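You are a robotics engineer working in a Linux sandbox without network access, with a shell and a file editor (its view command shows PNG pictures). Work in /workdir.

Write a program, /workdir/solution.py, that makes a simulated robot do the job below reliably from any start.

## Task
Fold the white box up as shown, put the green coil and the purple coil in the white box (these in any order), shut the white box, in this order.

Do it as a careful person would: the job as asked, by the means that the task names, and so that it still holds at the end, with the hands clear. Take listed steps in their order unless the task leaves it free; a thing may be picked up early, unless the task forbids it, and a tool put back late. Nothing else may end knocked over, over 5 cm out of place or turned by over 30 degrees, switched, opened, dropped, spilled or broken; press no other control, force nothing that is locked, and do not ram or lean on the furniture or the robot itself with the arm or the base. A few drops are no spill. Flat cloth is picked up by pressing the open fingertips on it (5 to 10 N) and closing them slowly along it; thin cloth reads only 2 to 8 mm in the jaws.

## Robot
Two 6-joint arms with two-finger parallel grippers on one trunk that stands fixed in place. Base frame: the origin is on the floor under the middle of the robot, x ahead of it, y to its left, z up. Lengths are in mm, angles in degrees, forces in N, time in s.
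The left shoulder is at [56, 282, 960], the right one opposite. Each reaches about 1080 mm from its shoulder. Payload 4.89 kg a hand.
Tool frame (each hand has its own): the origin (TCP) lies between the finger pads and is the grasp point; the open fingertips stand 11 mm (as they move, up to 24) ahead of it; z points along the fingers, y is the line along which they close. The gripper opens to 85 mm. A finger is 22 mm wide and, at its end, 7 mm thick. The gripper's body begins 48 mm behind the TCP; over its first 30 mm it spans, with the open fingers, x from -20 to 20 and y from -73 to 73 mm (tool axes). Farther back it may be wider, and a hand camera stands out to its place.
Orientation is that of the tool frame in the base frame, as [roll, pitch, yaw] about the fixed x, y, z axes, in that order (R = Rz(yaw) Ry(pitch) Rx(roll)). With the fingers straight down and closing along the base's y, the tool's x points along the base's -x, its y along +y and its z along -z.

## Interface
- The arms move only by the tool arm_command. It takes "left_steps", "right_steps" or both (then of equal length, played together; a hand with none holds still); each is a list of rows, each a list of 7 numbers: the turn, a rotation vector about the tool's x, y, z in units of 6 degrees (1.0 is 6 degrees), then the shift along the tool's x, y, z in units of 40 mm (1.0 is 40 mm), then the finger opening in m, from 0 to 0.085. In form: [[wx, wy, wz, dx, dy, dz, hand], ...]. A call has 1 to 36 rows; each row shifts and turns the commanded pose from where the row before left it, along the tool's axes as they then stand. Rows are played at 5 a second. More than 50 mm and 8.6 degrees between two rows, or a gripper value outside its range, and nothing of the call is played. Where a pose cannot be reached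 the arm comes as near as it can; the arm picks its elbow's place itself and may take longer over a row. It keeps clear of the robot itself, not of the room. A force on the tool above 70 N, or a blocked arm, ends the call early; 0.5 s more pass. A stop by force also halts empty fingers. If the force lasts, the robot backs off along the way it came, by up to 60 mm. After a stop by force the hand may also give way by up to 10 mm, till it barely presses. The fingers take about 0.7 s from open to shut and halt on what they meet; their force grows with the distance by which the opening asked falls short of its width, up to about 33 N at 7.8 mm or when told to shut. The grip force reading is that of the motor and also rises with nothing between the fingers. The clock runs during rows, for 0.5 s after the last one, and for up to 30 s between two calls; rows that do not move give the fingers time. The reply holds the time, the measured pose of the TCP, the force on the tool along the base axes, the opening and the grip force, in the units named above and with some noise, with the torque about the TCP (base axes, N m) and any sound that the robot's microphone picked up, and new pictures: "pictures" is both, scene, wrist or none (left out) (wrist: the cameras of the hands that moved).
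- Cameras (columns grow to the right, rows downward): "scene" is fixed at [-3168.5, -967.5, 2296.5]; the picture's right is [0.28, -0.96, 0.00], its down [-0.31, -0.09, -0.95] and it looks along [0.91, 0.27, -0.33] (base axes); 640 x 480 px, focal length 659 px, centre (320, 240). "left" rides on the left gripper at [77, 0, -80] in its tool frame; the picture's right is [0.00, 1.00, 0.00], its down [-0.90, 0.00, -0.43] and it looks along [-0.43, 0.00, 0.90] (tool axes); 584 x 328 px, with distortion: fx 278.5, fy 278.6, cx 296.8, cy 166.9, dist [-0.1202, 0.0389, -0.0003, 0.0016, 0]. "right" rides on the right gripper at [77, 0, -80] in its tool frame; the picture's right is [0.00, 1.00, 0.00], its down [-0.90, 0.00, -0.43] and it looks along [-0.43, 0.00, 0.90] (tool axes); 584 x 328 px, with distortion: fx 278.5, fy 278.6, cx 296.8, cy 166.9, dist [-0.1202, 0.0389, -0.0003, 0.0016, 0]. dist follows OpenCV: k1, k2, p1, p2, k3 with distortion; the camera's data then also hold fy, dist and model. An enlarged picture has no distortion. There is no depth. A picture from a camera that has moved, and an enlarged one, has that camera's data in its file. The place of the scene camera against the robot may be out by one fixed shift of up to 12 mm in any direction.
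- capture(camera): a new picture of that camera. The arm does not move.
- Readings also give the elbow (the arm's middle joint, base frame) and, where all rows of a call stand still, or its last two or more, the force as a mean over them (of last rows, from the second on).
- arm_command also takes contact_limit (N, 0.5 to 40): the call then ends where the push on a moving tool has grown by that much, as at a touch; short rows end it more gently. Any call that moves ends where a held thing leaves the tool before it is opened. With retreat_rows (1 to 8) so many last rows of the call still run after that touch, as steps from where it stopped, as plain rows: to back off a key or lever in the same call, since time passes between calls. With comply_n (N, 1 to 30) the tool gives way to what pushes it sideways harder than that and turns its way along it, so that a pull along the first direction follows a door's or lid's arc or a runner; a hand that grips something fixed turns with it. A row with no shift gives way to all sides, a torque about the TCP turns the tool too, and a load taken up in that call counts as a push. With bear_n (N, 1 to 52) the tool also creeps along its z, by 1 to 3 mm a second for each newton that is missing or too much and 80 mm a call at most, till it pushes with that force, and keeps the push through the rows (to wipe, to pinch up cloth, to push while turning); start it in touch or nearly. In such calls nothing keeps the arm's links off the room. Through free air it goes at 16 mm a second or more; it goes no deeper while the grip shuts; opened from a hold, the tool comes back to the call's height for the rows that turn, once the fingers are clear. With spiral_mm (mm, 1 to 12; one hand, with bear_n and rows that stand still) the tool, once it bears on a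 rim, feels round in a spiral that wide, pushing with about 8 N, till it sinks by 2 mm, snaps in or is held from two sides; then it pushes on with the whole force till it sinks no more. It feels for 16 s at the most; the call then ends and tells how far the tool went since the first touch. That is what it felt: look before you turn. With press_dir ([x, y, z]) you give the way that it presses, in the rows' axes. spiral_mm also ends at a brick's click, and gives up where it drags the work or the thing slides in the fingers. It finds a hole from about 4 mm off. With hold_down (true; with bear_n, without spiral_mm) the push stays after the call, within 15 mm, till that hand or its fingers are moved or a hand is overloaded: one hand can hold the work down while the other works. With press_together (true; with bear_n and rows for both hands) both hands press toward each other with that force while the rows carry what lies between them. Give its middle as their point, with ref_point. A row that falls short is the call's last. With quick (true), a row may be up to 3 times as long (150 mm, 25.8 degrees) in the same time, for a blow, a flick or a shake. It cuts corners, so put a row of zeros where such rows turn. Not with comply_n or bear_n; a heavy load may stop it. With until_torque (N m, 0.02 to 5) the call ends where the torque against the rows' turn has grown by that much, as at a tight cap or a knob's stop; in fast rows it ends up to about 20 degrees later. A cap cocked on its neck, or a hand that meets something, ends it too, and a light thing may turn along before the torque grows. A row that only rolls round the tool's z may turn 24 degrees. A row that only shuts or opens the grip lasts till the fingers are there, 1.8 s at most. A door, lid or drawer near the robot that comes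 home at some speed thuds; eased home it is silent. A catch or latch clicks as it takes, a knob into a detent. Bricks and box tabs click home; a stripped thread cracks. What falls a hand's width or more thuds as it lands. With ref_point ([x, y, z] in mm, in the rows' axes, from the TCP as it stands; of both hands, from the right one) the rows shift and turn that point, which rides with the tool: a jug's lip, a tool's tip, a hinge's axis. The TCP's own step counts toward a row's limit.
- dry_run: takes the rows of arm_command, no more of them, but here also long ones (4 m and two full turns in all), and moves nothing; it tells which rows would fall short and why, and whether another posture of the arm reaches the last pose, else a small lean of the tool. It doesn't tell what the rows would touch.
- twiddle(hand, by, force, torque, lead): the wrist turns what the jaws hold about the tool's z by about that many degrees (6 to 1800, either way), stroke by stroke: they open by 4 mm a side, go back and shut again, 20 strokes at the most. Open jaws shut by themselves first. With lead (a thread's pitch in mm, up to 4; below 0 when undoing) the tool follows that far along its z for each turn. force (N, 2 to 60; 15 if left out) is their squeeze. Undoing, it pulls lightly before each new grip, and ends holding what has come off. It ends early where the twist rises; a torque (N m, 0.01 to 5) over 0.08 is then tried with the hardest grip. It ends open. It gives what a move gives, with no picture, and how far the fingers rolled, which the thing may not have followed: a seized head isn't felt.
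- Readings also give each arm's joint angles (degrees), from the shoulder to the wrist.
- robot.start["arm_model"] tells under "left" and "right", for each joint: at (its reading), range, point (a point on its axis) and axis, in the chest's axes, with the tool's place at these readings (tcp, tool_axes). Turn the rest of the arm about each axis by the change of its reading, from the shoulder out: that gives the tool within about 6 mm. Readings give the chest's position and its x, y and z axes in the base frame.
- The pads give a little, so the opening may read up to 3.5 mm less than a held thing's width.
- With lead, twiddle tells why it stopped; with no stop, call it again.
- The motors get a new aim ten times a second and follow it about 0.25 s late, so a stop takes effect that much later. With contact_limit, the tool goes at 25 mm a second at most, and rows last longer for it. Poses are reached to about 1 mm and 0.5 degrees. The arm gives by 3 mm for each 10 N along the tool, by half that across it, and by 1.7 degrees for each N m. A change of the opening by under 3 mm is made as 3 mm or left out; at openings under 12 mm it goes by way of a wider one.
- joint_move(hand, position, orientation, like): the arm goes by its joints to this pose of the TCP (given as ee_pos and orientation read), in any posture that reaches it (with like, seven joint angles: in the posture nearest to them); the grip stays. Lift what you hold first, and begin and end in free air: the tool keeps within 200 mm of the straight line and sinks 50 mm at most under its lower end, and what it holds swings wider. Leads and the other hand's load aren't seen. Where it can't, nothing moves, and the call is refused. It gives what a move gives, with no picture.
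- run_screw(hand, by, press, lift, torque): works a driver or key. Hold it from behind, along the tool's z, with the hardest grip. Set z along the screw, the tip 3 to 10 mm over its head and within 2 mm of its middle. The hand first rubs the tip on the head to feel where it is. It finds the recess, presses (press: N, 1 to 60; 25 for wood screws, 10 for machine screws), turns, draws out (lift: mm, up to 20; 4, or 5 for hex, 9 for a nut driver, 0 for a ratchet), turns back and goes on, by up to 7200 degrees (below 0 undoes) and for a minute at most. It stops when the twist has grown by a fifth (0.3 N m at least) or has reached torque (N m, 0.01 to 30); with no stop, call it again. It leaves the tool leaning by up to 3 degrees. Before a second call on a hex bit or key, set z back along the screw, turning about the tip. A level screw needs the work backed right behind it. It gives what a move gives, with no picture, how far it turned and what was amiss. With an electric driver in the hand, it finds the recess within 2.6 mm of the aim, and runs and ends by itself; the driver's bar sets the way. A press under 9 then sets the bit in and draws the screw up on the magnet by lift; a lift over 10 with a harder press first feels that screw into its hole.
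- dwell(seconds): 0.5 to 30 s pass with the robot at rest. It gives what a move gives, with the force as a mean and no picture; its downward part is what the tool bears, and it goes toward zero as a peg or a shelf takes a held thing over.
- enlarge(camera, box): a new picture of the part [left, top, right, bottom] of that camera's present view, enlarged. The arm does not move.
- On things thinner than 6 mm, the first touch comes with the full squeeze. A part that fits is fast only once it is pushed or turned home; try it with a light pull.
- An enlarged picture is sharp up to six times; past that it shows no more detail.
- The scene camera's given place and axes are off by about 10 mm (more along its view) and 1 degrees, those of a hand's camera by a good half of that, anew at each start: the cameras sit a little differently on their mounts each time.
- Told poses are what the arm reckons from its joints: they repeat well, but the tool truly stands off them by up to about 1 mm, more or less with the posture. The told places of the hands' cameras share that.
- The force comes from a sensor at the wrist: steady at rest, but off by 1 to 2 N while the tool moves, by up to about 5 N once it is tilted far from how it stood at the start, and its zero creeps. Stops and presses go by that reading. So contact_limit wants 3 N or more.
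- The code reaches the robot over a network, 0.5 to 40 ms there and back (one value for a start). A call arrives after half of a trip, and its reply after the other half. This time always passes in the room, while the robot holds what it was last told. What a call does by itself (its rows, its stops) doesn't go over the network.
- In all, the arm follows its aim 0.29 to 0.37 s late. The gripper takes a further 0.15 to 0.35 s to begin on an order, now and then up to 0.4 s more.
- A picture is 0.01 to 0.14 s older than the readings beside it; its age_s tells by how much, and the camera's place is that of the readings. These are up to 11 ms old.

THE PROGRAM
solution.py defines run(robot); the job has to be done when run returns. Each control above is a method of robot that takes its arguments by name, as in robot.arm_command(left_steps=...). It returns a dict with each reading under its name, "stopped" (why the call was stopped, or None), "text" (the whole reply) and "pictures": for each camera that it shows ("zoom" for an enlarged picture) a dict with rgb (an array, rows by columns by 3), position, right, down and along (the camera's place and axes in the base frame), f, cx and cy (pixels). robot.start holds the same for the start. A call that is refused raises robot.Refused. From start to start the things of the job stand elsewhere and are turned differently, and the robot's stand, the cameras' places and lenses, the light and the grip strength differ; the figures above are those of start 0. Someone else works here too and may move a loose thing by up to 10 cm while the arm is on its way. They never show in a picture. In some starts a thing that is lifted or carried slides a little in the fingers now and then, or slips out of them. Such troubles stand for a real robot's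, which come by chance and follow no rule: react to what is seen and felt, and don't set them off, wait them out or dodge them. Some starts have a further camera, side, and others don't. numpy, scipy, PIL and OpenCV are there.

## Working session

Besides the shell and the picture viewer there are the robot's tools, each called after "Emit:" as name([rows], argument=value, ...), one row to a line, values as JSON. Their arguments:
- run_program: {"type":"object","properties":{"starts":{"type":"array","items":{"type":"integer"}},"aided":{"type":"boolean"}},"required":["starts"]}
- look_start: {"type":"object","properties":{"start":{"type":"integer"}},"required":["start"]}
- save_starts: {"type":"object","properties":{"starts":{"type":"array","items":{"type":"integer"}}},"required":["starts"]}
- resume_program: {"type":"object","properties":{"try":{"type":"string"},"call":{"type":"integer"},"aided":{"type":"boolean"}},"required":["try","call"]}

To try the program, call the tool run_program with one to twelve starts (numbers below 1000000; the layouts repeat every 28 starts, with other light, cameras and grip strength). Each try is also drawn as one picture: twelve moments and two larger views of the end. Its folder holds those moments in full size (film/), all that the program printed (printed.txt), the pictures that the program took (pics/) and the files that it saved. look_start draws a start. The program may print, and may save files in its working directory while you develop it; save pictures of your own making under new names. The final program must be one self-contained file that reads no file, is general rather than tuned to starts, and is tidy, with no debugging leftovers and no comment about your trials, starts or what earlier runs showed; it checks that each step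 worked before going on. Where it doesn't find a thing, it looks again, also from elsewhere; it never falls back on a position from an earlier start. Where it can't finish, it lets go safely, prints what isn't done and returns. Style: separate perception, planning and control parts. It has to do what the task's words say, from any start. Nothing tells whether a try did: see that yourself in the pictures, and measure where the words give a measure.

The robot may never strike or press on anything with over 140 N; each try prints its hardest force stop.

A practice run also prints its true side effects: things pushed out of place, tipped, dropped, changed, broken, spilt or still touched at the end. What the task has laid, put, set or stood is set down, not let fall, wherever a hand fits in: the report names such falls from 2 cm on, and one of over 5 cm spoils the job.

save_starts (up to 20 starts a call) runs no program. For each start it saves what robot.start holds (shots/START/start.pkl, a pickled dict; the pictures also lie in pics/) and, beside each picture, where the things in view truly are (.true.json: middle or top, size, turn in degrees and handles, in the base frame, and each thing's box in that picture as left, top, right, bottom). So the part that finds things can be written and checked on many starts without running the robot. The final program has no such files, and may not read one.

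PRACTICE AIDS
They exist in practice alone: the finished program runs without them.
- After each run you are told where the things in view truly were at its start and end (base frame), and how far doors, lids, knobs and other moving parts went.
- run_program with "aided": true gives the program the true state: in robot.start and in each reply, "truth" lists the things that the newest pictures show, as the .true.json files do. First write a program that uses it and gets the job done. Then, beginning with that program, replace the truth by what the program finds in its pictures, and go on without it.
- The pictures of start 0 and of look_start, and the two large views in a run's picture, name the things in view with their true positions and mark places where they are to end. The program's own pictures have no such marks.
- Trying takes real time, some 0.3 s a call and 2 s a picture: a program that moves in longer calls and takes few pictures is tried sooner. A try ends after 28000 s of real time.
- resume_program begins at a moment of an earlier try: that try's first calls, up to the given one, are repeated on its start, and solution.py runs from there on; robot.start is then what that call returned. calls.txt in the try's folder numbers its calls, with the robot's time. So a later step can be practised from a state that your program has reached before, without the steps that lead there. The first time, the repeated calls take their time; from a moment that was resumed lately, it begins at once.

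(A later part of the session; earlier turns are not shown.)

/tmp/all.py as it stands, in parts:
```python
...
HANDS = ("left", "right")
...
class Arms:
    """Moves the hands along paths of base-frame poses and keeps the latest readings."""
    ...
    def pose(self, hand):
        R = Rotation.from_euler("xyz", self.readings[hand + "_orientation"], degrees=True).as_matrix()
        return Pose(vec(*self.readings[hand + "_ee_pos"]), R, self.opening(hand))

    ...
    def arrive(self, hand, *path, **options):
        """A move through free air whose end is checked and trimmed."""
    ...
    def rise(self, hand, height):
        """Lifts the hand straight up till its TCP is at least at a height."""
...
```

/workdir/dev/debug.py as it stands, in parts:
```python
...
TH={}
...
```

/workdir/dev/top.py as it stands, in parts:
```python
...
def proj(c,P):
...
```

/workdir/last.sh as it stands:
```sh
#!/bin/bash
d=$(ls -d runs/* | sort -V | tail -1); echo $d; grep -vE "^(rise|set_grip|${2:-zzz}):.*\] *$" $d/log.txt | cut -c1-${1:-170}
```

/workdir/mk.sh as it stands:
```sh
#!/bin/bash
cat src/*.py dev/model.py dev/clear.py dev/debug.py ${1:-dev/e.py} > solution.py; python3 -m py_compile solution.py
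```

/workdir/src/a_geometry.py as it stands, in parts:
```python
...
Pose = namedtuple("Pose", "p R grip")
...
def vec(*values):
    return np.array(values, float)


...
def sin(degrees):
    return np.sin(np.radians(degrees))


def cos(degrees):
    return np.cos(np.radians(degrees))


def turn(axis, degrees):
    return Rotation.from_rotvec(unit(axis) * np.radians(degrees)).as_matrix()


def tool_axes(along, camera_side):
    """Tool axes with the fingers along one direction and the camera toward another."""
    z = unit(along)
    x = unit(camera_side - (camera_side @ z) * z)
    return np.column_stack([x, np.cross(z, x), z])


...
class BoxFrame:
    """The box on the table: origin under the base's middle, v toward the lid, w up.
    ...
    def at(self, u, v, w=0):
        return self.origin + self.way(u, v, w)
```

```bash
cd /workdir && ./last.sh 130 "come_down" | tail -28
```

```text
run:445 t=477 R p[672.2,-25.0,836.6] e[-0.2,-0.2,-0.1] F[-1.1,-2.4,-0.2] o0.0 | oF[0.8,0.7,0.0]  
  LOOK  676,76,741 y-2 t0 ls90 fw89 wt91 bw90 L68 llw97 rlw97 lf71
run:446 t=480 R p[673.5,-4.7,824.3] e[0.4,-0.6,-0.1] F[-1.4,-4.3,-0.5] o0.0 | oF[0.7,2.2,0.2]  
  LOOK  676,80,741 y-2 t0 ls90 fw89 wt91 bw89 L70 llw97 rlw97 lf100
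run:447 t=481 R p[673.6,-4.1,817.1] e[0.5,-0.3,-0.1] F[-1.1,-3.5,0.9] o0.0 | oF[0.7,2.5,-1.1]  
  LOOK  676,81,741 y-2 t0 ls90 fw89 wt91 bw89 L73 llw97 rlw97 lf102
run:449 t=482 L p[677.7,132.5,809.8] e[-0.2,0.3,1.3] F[0.0,2.9,2.0] o72.5 | oF[-1.4,-3.7,-1.1]  
  LOOK  676,80,741 y-2 t0 ls90 fw89 wt91 bw89 L76 llw97 rlw97 lf105
run:449 t=485 L p[677.4,130.8,808.1] e[-0.4,0.4,2.3] F[1.4,5.4,5.4] o71.5 | oF[-1.6,-6.1,-2.6]  
  LOOK  677,79,741 y-2 t0 ls90 fw89 wt91 bw87 L83 llw97 rlw97 lf104
run:450 t=487 R p[669.6,-104.4,818.4] e[0.0,0.3,-0.3] F[-0.8,-1.6,-0.9] o0.0 | oF[0.4,1.4,0.1]  
  LOOK  676,76,741 y-2 t0 ls90 fw89 wt91 bw87 L86 llw97 rlw97 lf92
run:452 t=488 L p[678.1,129.2,805.8] e[0.3,-0.5,1.1] F[0.4,0.7,1.2] o70.8 | oF[-0.8,-1.6,-0.4]  
  LOOK  677,76,741 y-2 t0 ls90 fw89 wt91 bw87 L87 llw97 rlw97 lf91
run:452 t=490 L p[677.9,129.0,803.1] e[0.2,0.3,0.1] F[0.2,1.2,0.5] o67.6 | oF[-0.9,-1.6,-0.4]  
  LOOK  677,76,741 y-2 t0 ls90 fw89 wt91 bw88 L92 llw97 rlw97 lf87
run:452 t=491 L p[678.0,127.6,802.0] e[0.3,0.0,0.5] F[0.1,1.6,1.0] o67.6 | oF[-0.9,-1.6,-0.4]  
  LOOK  677,76,741 y-2 t0 ls90 fw89 wt91 bw88 L94 llw97 rlw97 lf85
  LOOK  677,76,741 y-2 t0 ls90 fw89 wt91 bw88 L94 llw97 rlw97 lf85
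run:455 t=503 L p[677.8,127.5,807.0] e[0.1,-0.1,0.5] F[0.3,1.0,-0.4] o67.6 | oF[-0.9,-1.6,-0.5]  
  LOOK  677,76,742 y-2 t0 ls90 fw89 wt91 bw88 L95 llw97 rlw97 lf85
run:455 t=505 L p[677.5,127.5,811.9] e[-0.2,-0.1,0.4] F[0.1,0.9,-0.5] o67.6 | oF[-0.9,-1.6,-0.4]  
  LOOK  677,76,742 y-2 t0 ls90 fw89 wt91 bw88 L95 llw97 rlw97 lf85
run:455 t=506 L p[677.7,127.7,816.9] e[0.0,0.1,0.4] F[-0.0,1.3,-0.6] o67.6 | oF[-0.9,-1.6,-0.4]  
  LOOK  677,76,742 y-2 t0 ls90 fw89 wt91 bw88 L95 llw97 rlw97 lf85
run:456 t=508 L p[677.7,137.6,867.0] e[-0.3,0.1,0.5] F[-0.2,1.3,-0.7] o67.6 | oF[-1.1,-1.8,0.1]  
  LOOK  677,76,742 y-2 t0 ls90 fw89 wt91 bw88 L95 llw97 rlw97 lf85
  LOOK  677,76,742 y-2 t0 ls90 fw89 wt91 bw88 L95 llw97 rlw97 lf85
```

```bash
cd /workdir
python3 - <<'E'
import pickle,numpy as np,json,glob
for s in range(28):
    d=pickle.load(open(f'shots/{s}/start.pkl','rb'))
    T={}
    co=[]
    for f in glob.glob(f'shots/{s}/pics/*.true.json'):
        j=json.load(open(f))
        L=j if isinstance(j,list) else j.get('things',j)
        for t in L:
            if t['name']=='coil' or 'coil' in t['name']:
                c=tuple(int(x) for x in t['centre'][:2])
                if c not in co: co.append(c)
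            else: T[t['name']]=t
    b=T.get('white box'); l=T.get('leaflet')
    oth=[k for k in T if not k.startswith('white box') and k!='leaflet']
    print(s,b and (b['centre'],b['yaw']),co,l and (l['centre'],l['yaw'],l.get('size')),oth,list(d['pictures']), np.round(d['left_ee_pos']).astype(int),np.round(d['right_ee_pos']).astype(int))
E
python3 dev/top.py
```

```text
0 ([750.0, 218.0, 741.0], 6.0) [(665, -67), (980, 9)] None [] ['scene', 'right', 'left'] [ 544  273 1004] [ 545 -134  998]
1 ([746.0, 245.0, 741.0], -179.0) [(734, -219), (919, -205)] None ['carton'] ['scene', 'right', 'left'] [ 520  209 1046] [ 409 -587 1064]
2 ([804.0, 107.0, 741.0], -2.0) [(717, -217), (910, -164)] None [] ['scene', 'right', 'left'] [ 587  298 1009] [ 528 -188 1057]
3 ([788.0, 172.0, 741.0], -16.0) [(804, -159), (905, -150)] None [] ['scene', 'right', 'left', 'side'] [698 275 990] [ 618 -201 1058]
4 ([803.0, 148.0, 741.0], 27.0) [(741, -87), (945, -108)] None [] ['scene', 'right', 'left', 'side'] [ 652  346 1032] [ 568 -190  985]
5 ([800.0, 186.0, 741.0], -12.0) [(769, -176), (962, -113)] None [] ['scene', 'right', 'left', 'side'] [ 680  374 1064] [ 606 -230 1015]
6 ([815.0, 204.0, 741.0], 9.0) [(1010, -76), (904, -69)] None ['carton'] ['scene', 'right', 'left'] [537 344 990] [ 638 -258 1010]
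7 ([802.0, 69.0, 741.0], -2.0) [(795, -234), (1017, -202)] None [] ['scene', 'right', 'left'] [ 525  196 1006] [ 654 -324 1075]
8 ([793.0, 111.0, 741.0], 9.0) [(853, -156), (1040, -104)] None [] ['scene', 'right', 'left', 'side'] [ 533  271 1068] [ 533 -265 1048]
9 ([882.0, 268.0, 741.0], -2.0) [(853, -15), (747, 49)] None [] ['scene', 'right', 'left'] [562 353 997] [ 544 -138 1018]
10 ([776.0, 121.0, 741.0], 8.0) [(670, -72), (912, -88)] None [] ['scene', 'right', 'left'] [ 506  240 1068] [ 527 -188 1065]
11 ([758.0, 161.0, 741.0], 5.0) [(995, 103), (717, -140)] None ['carton'] ['scene', 'right', 'left'] [ 576  268 1021] [ 591 -245 1027]
12 ([825.0, 111.0, 741.0], -14.0) [(928, -156), (1050, -70)] None [] ['scene', 'right', 'left'] [619 211 972] [ 616 -201 1038]
13 ([742.0, 197.0, 741.0], -1.0) [(775, -110), (878, -178)] None [] ['scene', 'right', 'left'] [ 648  251 1066] [ 581 -273 1045]
14 ([821.0, 162.0, 741.0], 26.0) [(782, -102), (906, -122)] None [] ['scene', 'right', 'left'] [ 680  283 1010] [ 673 -310 1047]
15 ([754.0, 201.0, 741.0], -7.0) [(686, -129), (785, -89)] None [] ['scene', 'right', 'left'] [ 627  281 1036] [ 600 -215 1068]
16 ([772.0, 167.0, 741.0], -5.0) [(799, -90), (994, -107)] None [] ['scene', 'right', 'left'] [ 602  358 1074] [ 660 -266 1044]
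17 ([860.0, 315.0, 741.0], 5.0) [(934, 74), (823, 16)] None [] ['scene', 'right', 'left', 'side'] [ 542  323 1022] [ 558  -54 1015]
18 ([845.0, 276.0, 741.0], 28.0) [(868, -11), (730, -121)] None [] ['scene', 'right', 'left'] [537 314 982] [ 530 -183 1079]
19 ([773.0, 176.0, 741.0], 0.0) [(805, -236), (972, -4)] None [] ['scene', 'right', 'left', 'side'] [643 292 994] [ 677 -287  988]
20 ([849.0, 181.0, 741.0], -15.0) [(1034, -155), (742, -194)] None [] ['scene', 'right', 'left'] [630 328 974] [ 649 -185 1010]
21 ([761.0, 147.0, 741.0], 1.0) [(916, -33), (790, -116)] None [] ['scene', 'right', 'left', 'side'] [ 588  310 1028] [ 531 -178 1080]
22 ([864.0, 292.0, 741.0], 2.0) [(666, -72), (907, -153)] None ['carton'] ['scene', 'right', 'left'] [ 591  275 1050] [ 418 -575 1117]
23 ([812.0, 223.0, 741.0], 20.0) [(855, -144), (754, -56)] None [] ['scene', 'right', 'left'] [703 372 993] [ 407 -576 1093]
24 ([731.0, 244.0, 741.0], 34.0) [(949, -1), (841, 31)] None [] ['scene', 'right', 'left'] [ 708  378 1017] [ 620 -155 1030]
25 ([831.0, 209.0, 741.0], 42.0) [(707, 47), (817, -114)] None [] ['scene', 'right', 'left', 'side'] [ 584  283 1034] [ 408 -578 1117]
26 ([755.0, 78.0, 741.0], -18.0) [(736, -208), (990, 28)] None [] ['scene', 'right', 'left', 'side'] [ 631  344 1015] [ 568 -293 1019]
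27 ([820.0, 146.0, 741.0], -4.0) [(653, 23), (681, -73)] None [] ['scene', 'right', 'left'] [ 594  245 1040] [ 526 -194 1072]
```

View /workdir/pics/a.png

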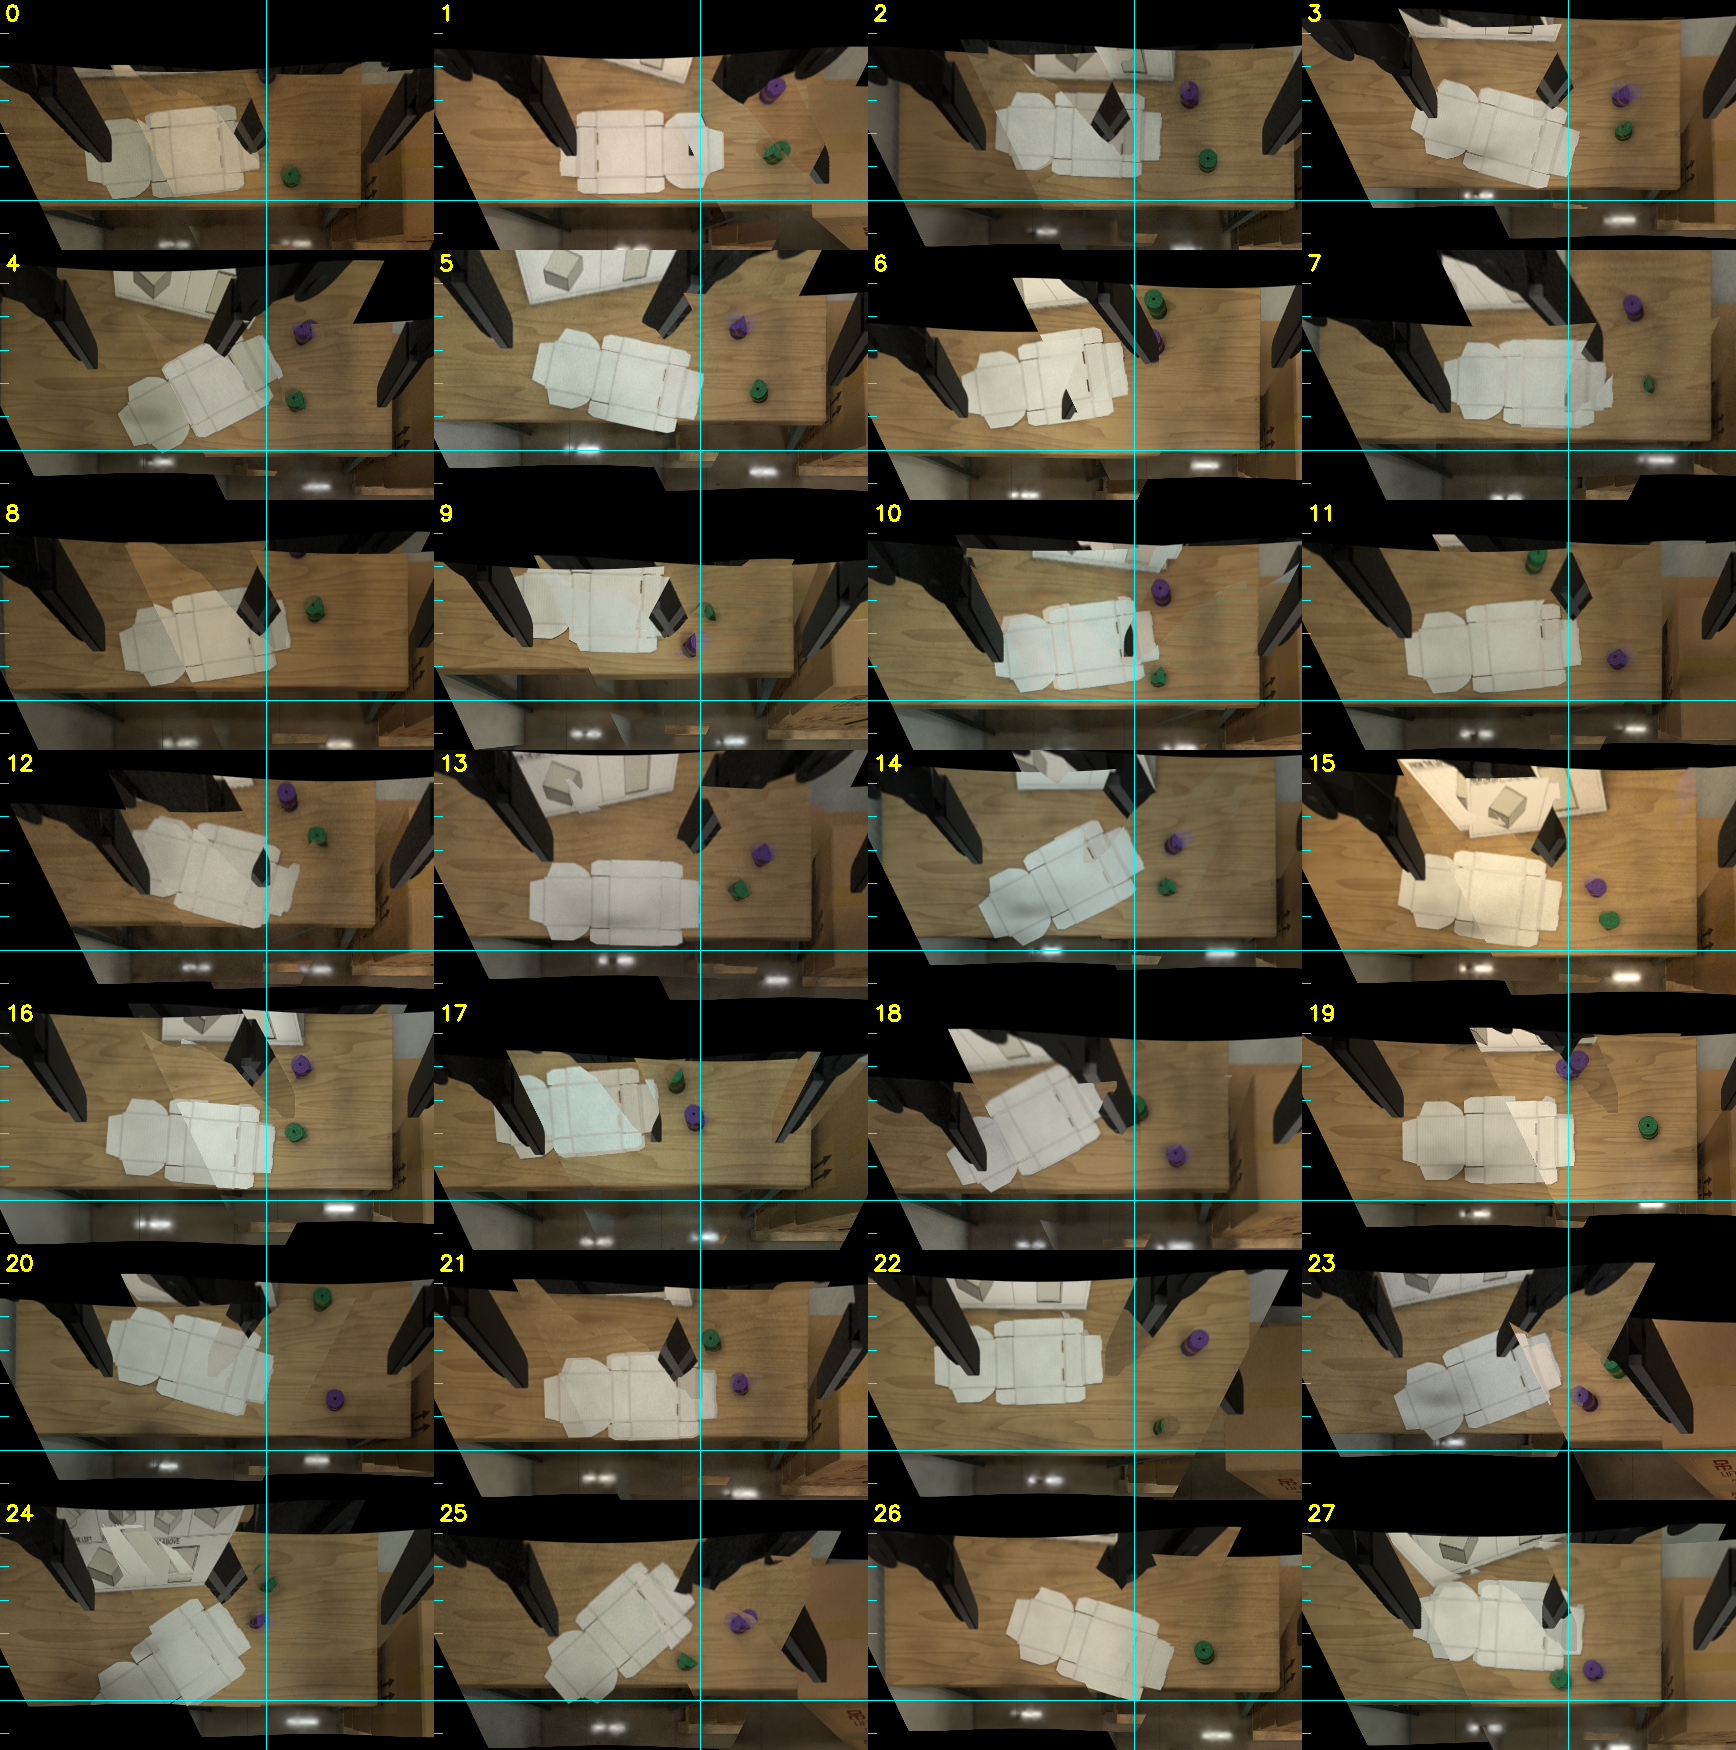

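```bash
cd /workdir && cp dev/e.py old/e_shut.py
cat > dev/e.py <<'E'
def viewing(T,R,d): return Pose(T-R@(vec(77,0,-80)+d*vec(-sin(18),0,cos(18))),R,85)
def run(robot):
    arms=Arms(robot); DOWN=tool_axes(-Z,-X); out=[]
    b=TH['white box']; B=BoxFrame(*b['centre'][:2],740,b['yaw']); M=B.at(0,63*(1 if abs(b['yaw'])<90 else 1))
    def shot(h,zoom=False):
        r=robot.capture(camera=h); p=arms.pose(h); out.append(dict(hand=h,pic=r['pictures'][h],p=p.p,R=p.R,truth=r.get('truth')))
        if zoom:
            for x in (40,200,360):
                for y in (10,130):
                    z=robot.enlarge(camera=h,box=[x,y,x+200,y+135]); out.append(dict(hand=h,pic=z['pictures']['zoom'],p=p.p,R=p.R,zoom=1))
    park={'left':Pose(vec(520,400,1120),DOWN,85),'right':Pose(vec(560,-300,1120),DOWN,85)}
    for h in HANDS: arms.rise(h,1120); arms.arrive(h,park[h]); shot(h)
    for h,L in (('left',[(0,0),(70,0),(-70,0),(0,-25)]),('right',[(0,0),(70,0),(-60,0),(0,-25)])):
        for yaw,tilt in L:
            R=turn(Z,yaw)@turn(Y,tilt)@DOWN; T=M if h=='left' else M*vec(1,0,1)+vec(0,min(M[1],100),0)
            arms.arrive(h,viewing(T,R,360),settle=2); shot(h,zoom=(h=='left' and yaw==0 and tilt==0 and abs(b['centre'][0]-804)<1))
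        arms.arrive(h,park[h])
    pickle.dump(out,open('views.pkl','wb'))
E
./mk.sh
```

```text
(no output)
```

Emit:
run_program(starts=[2,15,24], aided=true)

```text
start 2: the program crashed; ended at 46 s after 35 calls; force stops 0; side effects: none; picture: runs/050_start2/film.png
truly, at the start (base frame, mm): white box middle [804.0, 107.0, 741.0], turned -2.0 degrees; coil middle [717.0, -217.0, 752.0], turned 16.0 degrees; white box inside top [804.0, 109.0, 743.0], turned -2.0 degrees; coil middle [910.0, -164.0, 752.0], turned 82.0 degrees; white box left lid wing middle [720.0, 312.0, 741.0], turned to 0.0 degrees (shut 90.0, open 0.0); white box left back ear middle [706.0, 212.0, 741.0], turned to 0.0 degrees (shut 90.0, open 0.0); white box left side middle [702.0, 111.0, 741.0], turned to -0.0 degrees (shut 90.0, open 0.0); white box lid middle [812.0, 306.0, 741.0], turned to 0.0 degrees (shut 90.0, open 0.0); white box back wall middle [808.0, 209.0, 741.0], turned to -0.0 degrees (shut 90.0, open 0.0); white box lid flap middle [815.0, 398.0, 741.0], turned to 0.0 degrees (shut 90.0, open 0.0); white box left front ear middle [699.0, 8.0, 741.0], turned to -0.0 degrees (shut 90.0, open 0.0); white box right lid wing middle [903.0, 306.0, 741.0], turned to 0.0 degrees (shut 90.0, open 0.0); white box right back ear middle [910.0, 205.0, 741.0], turned to 0.0 degrees (shut 90.0, open 0.0); white box inner wall middle [798.0, -53.0, 741.0], turned to 0.0 degrees (shut 90.0, open 0.0); white box wall top middle [799.0, -24.0, 741.0], turned to -0.0 degrees (shut 90.0, open 0.0)
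truly, at the end (base frame, mm): white box middle [804.0, 107.0, 741.0], turned -2.0 degrees; white box inside top [804.0, 109.0, 743.0], turned -2.0 degrees; coil middle [910.0, -164.0, 752.0], turned 82.0 degrees; white box front wall middle [801.0, 5.0, 741.0], turned to -0.0 degrees (shut 90.0, open 0.0); white box left side middle [702.0, 111.0, 741.0], turned to -0.0 degrees (shut 90.0, open 0.0); white box wall top middle [799.0, -24.0, 741.0], turned to -0.0 degrees (shut 90.0, open 0.0); white box left front ear middle [699.0, 8.0, 741.0], turned to -0.0 degrees (shut 90.0, open 0.0); white box right side middle [906.0, 103.0, 741.0], turned to -0.0 degrees (shut 90.0, open 0.0); white box back wall middle [808.0, 209.0, 741.0], turned to -0.0 degrees (shut 90.0, open 0.0); white box inner wall middle [798.0, -53.0, 741.0], turned to 0.0 degrees (shut 90.0, open 0.0); white box right front ear middle [902.0, 1.0, 741.0], turned to -0.0 degrees (shut 90.0, open 0.0); white box left back ear middle [706.0, 212.0, 741.0], turned to 0.0 degrees (shut 90.0, open 0.0); white box right back ear middle [910.0, 205.0, 741.0], turned to 0.0 degrees (shut 90.0, open 0.0); leaflet middle [1068.0, 89.0, 873.0], turned -92.0 degrees; white box lid middle [812.0, 306.0, 741.0], turned to 0.0 degrees (shut 90.0, open 0.0); white box left lid wing middle [720.0, 312.0, 741.0], turned to 0.0 degrees (shut 90.0, open 0.0)
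truly, parts that move: white box left lid wing turns from 90 (shut) to 0 (open) degrees: 0 at the start, 0 to 0 on the way, 0 at the end; white box left back ear turns from 90 (shut) to 0 (open) degrees: 0 at the start, 0 to 0 on the way, 0 at the end; white box left side turns from 90 (shut) to 0 (open) degrees: -0 at the start, -0 to -0 on the way, -0 at the end; white box lid turns from 90 (shut) to 0 (open) degrees: 0 at the start, 0 to 0 on the way, 0 at the end; white box back wall turns from 90 (shut) to 0 (open) degrees: -0 at the start, -0 to -0 on the way, -0 at the end; white box lid flap turns from 90 (shut) to 0 (open) degrees: 0 at the start, 0 to 0 on the way, 0 at the end; white box left front ear turns from 90 (shut) to 0 (open) degrees: -0 at the start, -0 to -0 on the way, -0 at the end; white box right lid wing turns from 90 (shut) to 0 (open) degrees: 0 at the start, 0 to 0 on the way, 0 at the end
Traceback (most recent call last):
  File "solution.py", line 447, in run
    arms.arrive(h,viewing(T,R,360),settle=2); shot(h,zoom=(h=='left' and yaw==0 and tilt==0 and abs(b['centre'][0]-804)<1))
    ~~~~~~~~~~~^^^^^^^^^^^^^^^^^^^^^^^^^^^^^
  File "solution.py", line 205, in arrive
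    raise Failure(f"the {hand} hand cannot reach {np.round(goal.p)}")
<run_path>.Failure: the right hand cannot reach [ 789.  130. 1002.]

start 15: the program ran to its end; ended at 45 s after 24 calls; force stops 0; side effects: none; picture: runs/050_start15/film.png
truly, at the start (base frame, mm): white box middle [754.0, 201.0, 741.0], turned -7.0 degrees; coil middle [686.0, -129.0, 752.0], turned 74.0 degrees; white box inside top [755.0, 202.0, 743.0], turned -7.0 degrees; coil middle [785.0, -89.0, 752.0], turned 15.0 degrees; white box left back ear middle [666.0, 314.0, 741.0], turned to 0.0 degrees (shut 90.0, open 0.0); white box left side middle [653.0, 213.0, 741.0], turned to -0.0 degrees (shut 90.0, open 0.0); white box back wall middle [767.0, 302.0, 741.0], turned to -0.0 degrees (shut 90.0, open 0.0); white box left lid wing middle [689.0, 413.0, 741.0], turned to 0.0 degrees (shut 90.0, open 0.0); white box left front ear middle [640.0, 112.0, 741.0], turned to -0.0 degrees (shut 90.0, open 0.0); white box lid middle [779.0, 398.0, 741.0], turned to 0.0 degrees (shut 90.0, open 0.0); white box front wall middle [742.0, 99.0, 741.0], turned to -0.0 degrees (shut 90.0, open 0.0); white box wall top middle [738.0, 70.0, 741.0], turned to -0.0 degrees (shut 90.0, open 0.0); white box right back ear middle [868.0, 289.0, 741.0], turned to 0.0 degrees (shut 90.0, open 0.0); white box right side middle [856.0, 188.0, 741.0], turned to -0.0 degrees (shut 90.0, open 0.0); white box inner wall middle [734.0, 42.0, 741.0], turned to 0.0 degrees (shut 90.0, open 0.0); white box lid flap middle [791.0, 490.0, 741.0], turned to 0.0 degrees (shut 90.0, open 0.0)
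truly, at the end (base frame, mm): white box middle [754.0, 201.0, 741.0], turned -7.0 degrees; coil middle [686.0, -129.0, 752.0], turned 74.0 degrees; white box inside top [755.0, 202.0, 743.0], turned -7.0 degrees; coil middle [785.0, -89.0, 752.0], turned 15.0 degrees; white box left lid wing middle [689.0, 413.0, 741.0], turned to 0.0 degrees (shut 90.0, open 0.0); white box left back ear middle [666.0, 314.0, 741.0], turned to 0.0 degrees (shut 90.0, open 0.0); white box left side middle [653.0, 213.0, 741.0], turned to -0.0 degrees (shut 90.0, open 0.0)
truly, parts that move: white box left back ear turns from 90 (shut) to 0 (open) degrees: 0 at the start, 0 to 0 on the way, 0 at the end; white box left side turns from 90 (shut) to 0 (open) degrees: -0 at the start, -0 to -0 on the way, -0 at the end; white box back wall turns from 90 (shut) to 0 (open) degrees: -0 at the start, -0 to -0 on the way, -0 at the end; white box left lid wing turns from 90 (shut) to 0 (open) degrees: 0 at the start, 0 to 0 on the way, 0 at the end; white box left front ear turns from 90 (shut) to 0 (open) degrees: -0 at the start, -0 to -0 on the way, -0 at the end; white box lid turns from 90 (shut) to 0 (open) degrees: 0 at the start, 0 to 0 on the way, 0 at the end; white box front wall turns from 90 (shut) to 0 (open) degrees: -0 at the start, -0 to -0 on the way, -0 at the end; white box wall top turns from 90 (shut) to 0 (open) degrees: -0 at the start, -0 to -0 on the way, -0 at the end

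start 24: the program ran to its end; ended at 44 s after 24 calls; force stops 0; side effects: none; picture: runs/050_start24/film.png
truly, at the start (base frame, mm): white box middle [731.0, 244.0, 741.0], turned 34.0 degrees; coil middle [949.0, -1.0, 752.0], turned -100.0 degrees; white box inside top [730.0, 246.0, 743.0], turned 34.0 degrees; coil middle [841.0, 31.0, 752.0], turned -66.0 degrees; white box right back ear middle [757.0, 386.0, 741.0], turned to 0.0 degrees (shut 90.0, open 0.0); white box back wall middle [673.0, 329.0, 741.0], turned to -0.0 degrees (shut 90.0, open 0.0); white box right lid wing middle [692.0, 463.0, 741.0], turned to 0.0 degrees (shut 90.0, open 0.0); white box lid middle [618.0, 409.0, 741.0], turned to -0.0 degrees (shut 90.0, open 0.0); white box right side middle [815.0, 302.0, 741.0], turned to -0.0 degrees (shut 90.0, open 0.0); white box left back ear middle [589.0, 270.0, 741.0], turned to 0.0 degrees (shut 90.0, open 0.0); white box left lid wing middle [541.0, 359.0, 741.0], turned to 0.0 degrees (shut 90.0, open 0.0); white box lid flap middle [566.0, 485.0, 741.0], turned to 0.0 degrees (shut 90.0, open 0.0); white box left side middle [647.0, 186.0, 741.0], turned to -0.0 degrees (shut 90.0, open 0.0); white box right front ear middle [873.0, 217.0, 741.0], turned to -0.0 degrees (shut 90.0, open 0.0); white box front wall middle [789.0, 160.0, 741.0], turned to -0.0 degrees (shut 90.0, open 0.0); white box wall top middle [805.0, 136.0, 741.0], turned to -0.0 degrees (shut 90.0, open 0.0)
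truly, at the end (base frame, mm): white box middle [731.0, 244.0, 741.0], turned 34.0 degrees; coil middle [949.0, -1.0, 752.0], turned -100.0 degrees; white box inside top [730.0, 246.0, 743.0], turned 34.0 degrees; coil middle [841.0, 31.0, 752.0], turned -66.0 degrees; white box left lid wing middle [541.0, 359.0, 741.0], turned to 0.0 degrees (shut 90.0, open 0.0); white box lid flap middle [566.0, 485.0, 741.0], turned to 0.0 degrees (shut 90.0, open 0.0); white box lid middle [618.0, 409.0, 741.0], turned to -0.0 degrees (shut 90.0, open 0.0); white box left back ear middle [589.0, 270.0, 741.0], turned to 0.0 degrees (shut 90.0, open 0.0); white box back wall middle [673.0, 329.0, 741.0], turned to -0.0 degrees (shut 90.0, open 0.0); white box right lid wing middle [692.0, 463.0, 741.0], turned to 0.0 degrees (shut 90.0, open 0.0); white box right back ear middle [757.0, 386.0, 741.0], turned to 0.0 degrees (shut 90.0, open 0.0)
truly, parts that move: white box right back ear turns from 90 (shut) to 0 (open) degrees: 0 at the start, 0 to 0 on the way, 0 at the end; white box back wall turns from 90 (shut) to 0 (open) degrees: -0 at the start, -0 to -0 on the way, -0 at the end; white box right lid wing turns from 90 (shut) to 0 (open) degrees: 0 at the start, 0 to 0 on the way, 0 at the end; white box lid turns from 90 (shut) to 0 (open) degrees: -0 at the start, -0 to -0 on the way, -0 at the end; white box right side turns from 90 (shut) to 0 (open) degrees: -0 at the start, -0 to -0 on the way, -0 at the end; white box left back ear turns from 90 (shut) to 0 (open) degrees: 0 at the start, 0 to 0 on the way, 0 at the end; white box left lid wing turns from 90 (shut) to 0 (open) degrees: 0 at the start, 0 to 0 on the way, 0 at the end; white box lid flap turns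 from 90 (shut) to 0 (open) degrees: 0 at the start, 0 to 0 on the way, 0 at the end
```

```bash
cd /workdir && ls runs/050_start15 runs/050_start15/pics runs/050_start2/pics | grep -v json | tr '\n' ' '; python3 - <<'E'
import pickle,cv2,numpy as np
V=pickle.load(open('/workdir/runs/050_start24/views.pkl','rb'))
print({k:(v if k!='rgb' else v.shape) for k,v in V[2]['pic'].items()})
ims=[v['pic']['rgb'][...,::-1] for v in V]
ims+= [ims[0]*0]*(12-len(ims))
cv2.imwrite('/workdir/pics/a.png',np.vstack([np.hstack(ims[i:i+3]) for i in range(0,12,3)]))
E
```

```text
runs/050_start15: calls.txt film film.png log.txt pics printed.txt solution.py views.pkl  runs/050_start15/pics: 000_left.png 000_right.png 000_scene.png 003_left.png 007_right.png 009_left.png 012_left.png 015_left.png 017_left.png 021_right.png 024_right.png 027_right.png 029_right.png  runs/050_start2/pics: 000_left.png 000_right.png 000_scene.png 003_left.png 007_right.png 009_left.png 010_zoom.png 011_zoom.png 012_zoom.png 013_zoom.png 014_zoom.png 015_zoom.png 018_left.png 021_left.png 023_left.png 031_right.png 037_right.png {'position': array([ 586.5,  295.9, 1083.1]), 'right': array([ 6.e-04,  1.e+00, -0.e+00]), 'down': array([ 9.028e-01, -5.000e-04,  4.300e-01]), 'along': array([ 4.300e-01, -2.000e-04, -9.028e-01]), 'f': 278.5, 'cx': 296.8, 'cy': 166.9, 'fy': 278.6, 'dist': array([-0.1202,  0.0389, -0.0003,  0.0016,  0.    ]), 'model': 'radial', 'age_s': 0.092, 'rgb': (328, 584, 3)}
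```

View /workdir/pics/a.png

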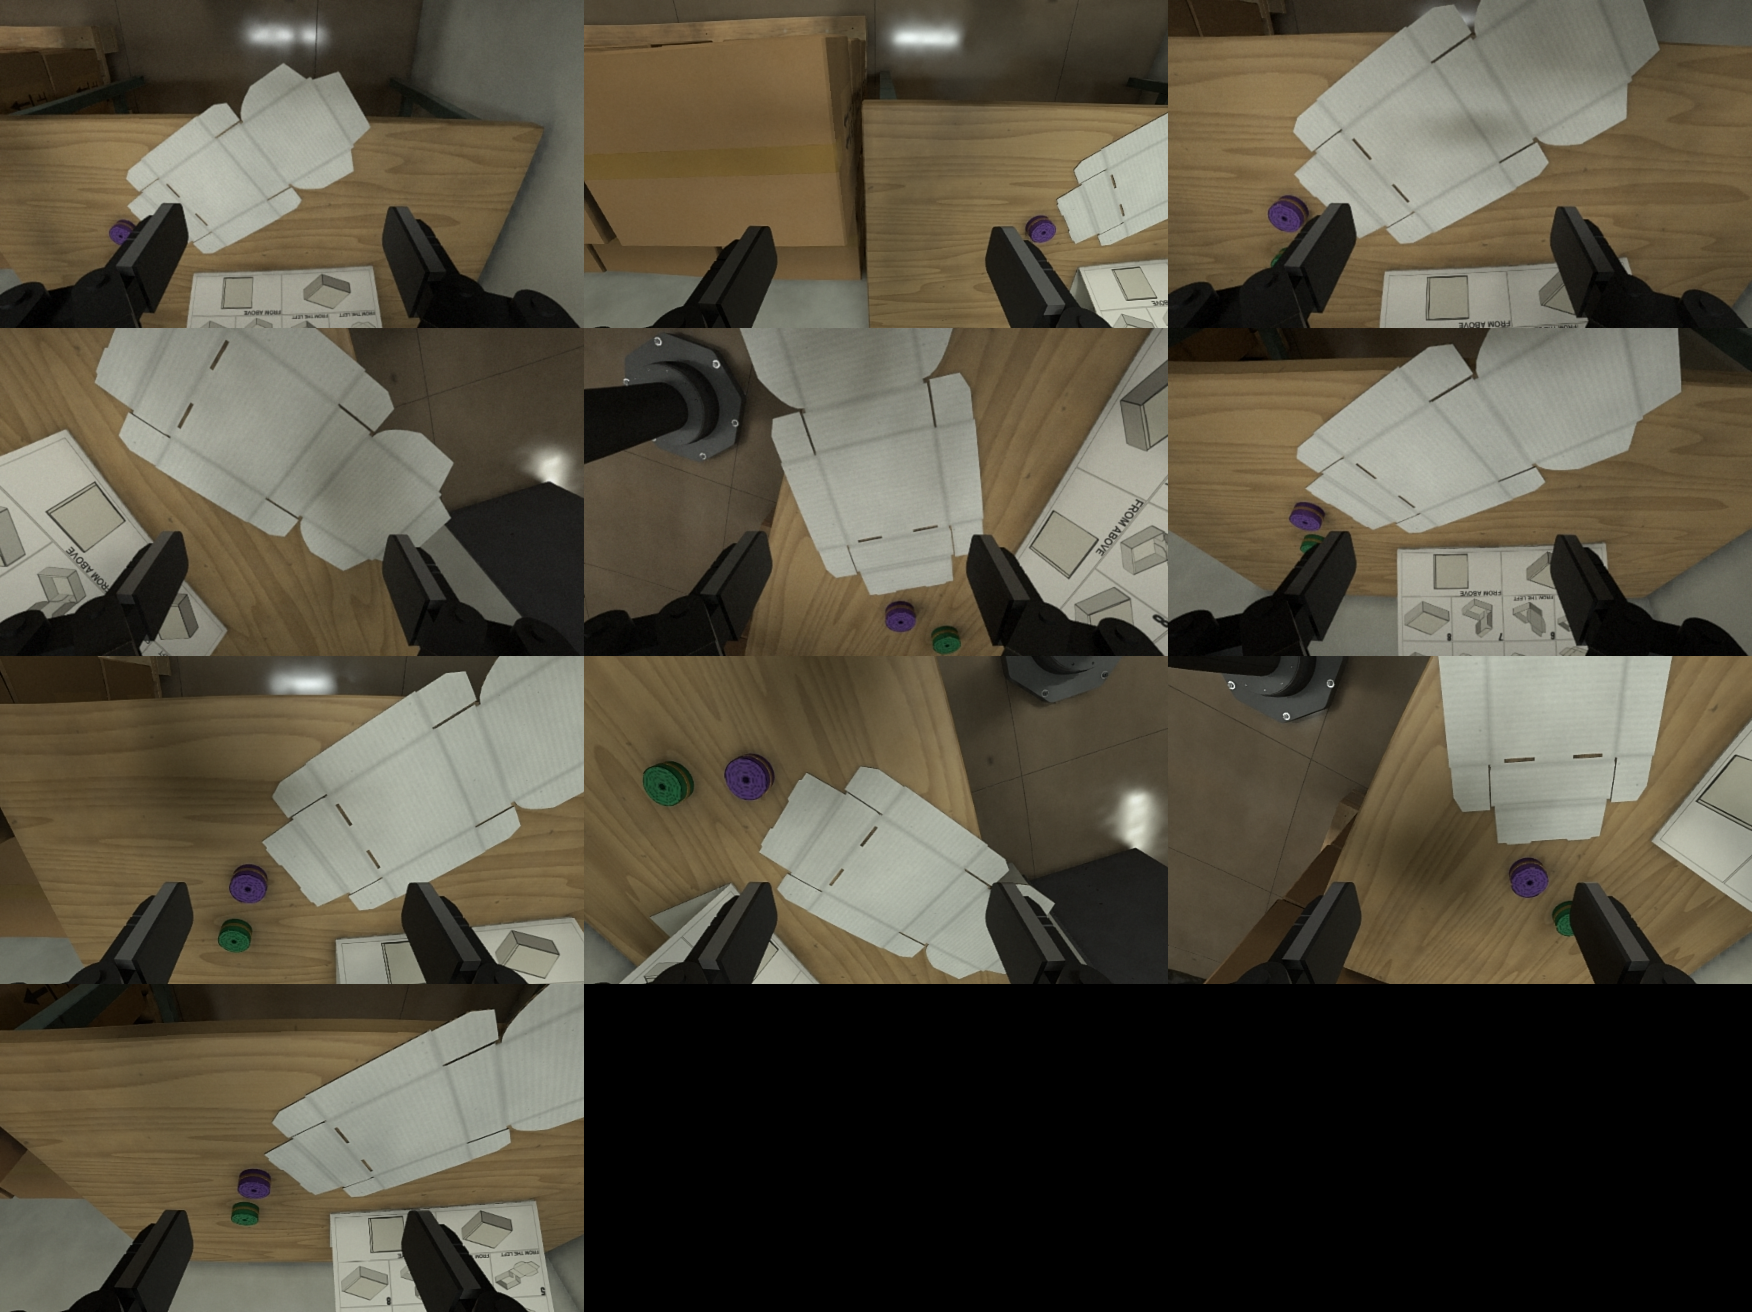

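```bash
cd /workdir && cat runs/050_start2/pics/010_zoom.json | head -c 600; echo; python3 - <<'E'
import json,cv2,numpy as np,sys
sys.path.insert(0,'dev'); from top import proj
f=json.load(open('shots/2/pics/000_left.true.json')); L=f if isinstance(f,list) else f.get('things',f)
for t in L: print(t['name'],t.get('centre'),t.get('size'))
yaw=np.radians(-2.2); U=np.array([np.cos(yaw),np.sin(yaw),0]); V=np.array([-np.sin(yaw),np.cos(yaw),0]); O=np.array([804,107,743.])
k=3
v,u=np.meshgrid(np.arange(-210,330,1/k),np.arange(-145,145,1/k)); P=O+u[...,None]*U+v[...,None]*V
o=np.zeros(u.shape+(3,),np.uint8)
for n in ['009_left']+['%03d_zoom'%i for i in range(10,16)]:
    c=json.load(open(f'runs/050_start2/pics/{n}.json')); im=cv2.imread(f'runs/050_start2/pics/{n}.png')
    a,b=proj(c,P); m=(a>1)&(b>1)&(a<im.shape[1]-2)&(b<im.shape[0]-2)
    o[m]=cv2.remap(im,a.astype('f4'),b.astype('f4'),cv2.INTER_LINEAR)[m]
cv2.imwrite('pics/rect.png',o); print(o.shape, im.shape)
E
```

```text
{"position": [695.8, 169.3, 1082.2], "right": [-0.0008, 1.0, 0.0008], "down": [0.9022, 0.0004, 0.4312], "along": [0.4312, 0.001, -0.9022], "f": 602.8, "cx": 661.8, "cy": 374.8, "age_s": 0.047}
white box [804.0, 107.0, 741.0] [153.0, 153.0, 3.0]
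coil [717.0, -217.0, 752.0] [55.0, 55.0, 25.0]
white box inside None [126.0, 116.0]
coil [910.0, -164.0, 752.0] [55.0, 55.0, 25.0]
white box left lid wing [720.0, 312.0, 741.0] None
white box left back ear [706.0, 212.0, 741.0] None
white box left side [702.0, 111.0, 741.0] None
white box lid [812.0, 306.0, 741.0] None
white box back wall [808.0, 209.0, 741.0] None
white box lid flap [815.0, 398.0, 741.0] None
white box left front ear [699.0, 8.0, 741.0] None
white box right lid wing [903.0, 306.0, 741.0] None
white box right back ear [910.0, 205.0, 741.0] None
white box inner wall [798.0, -53.0, 741.0] None
white box wall top [799.0, -24.0, 741.0] None
(870, 1620, 3) (327, 584, 3)
```

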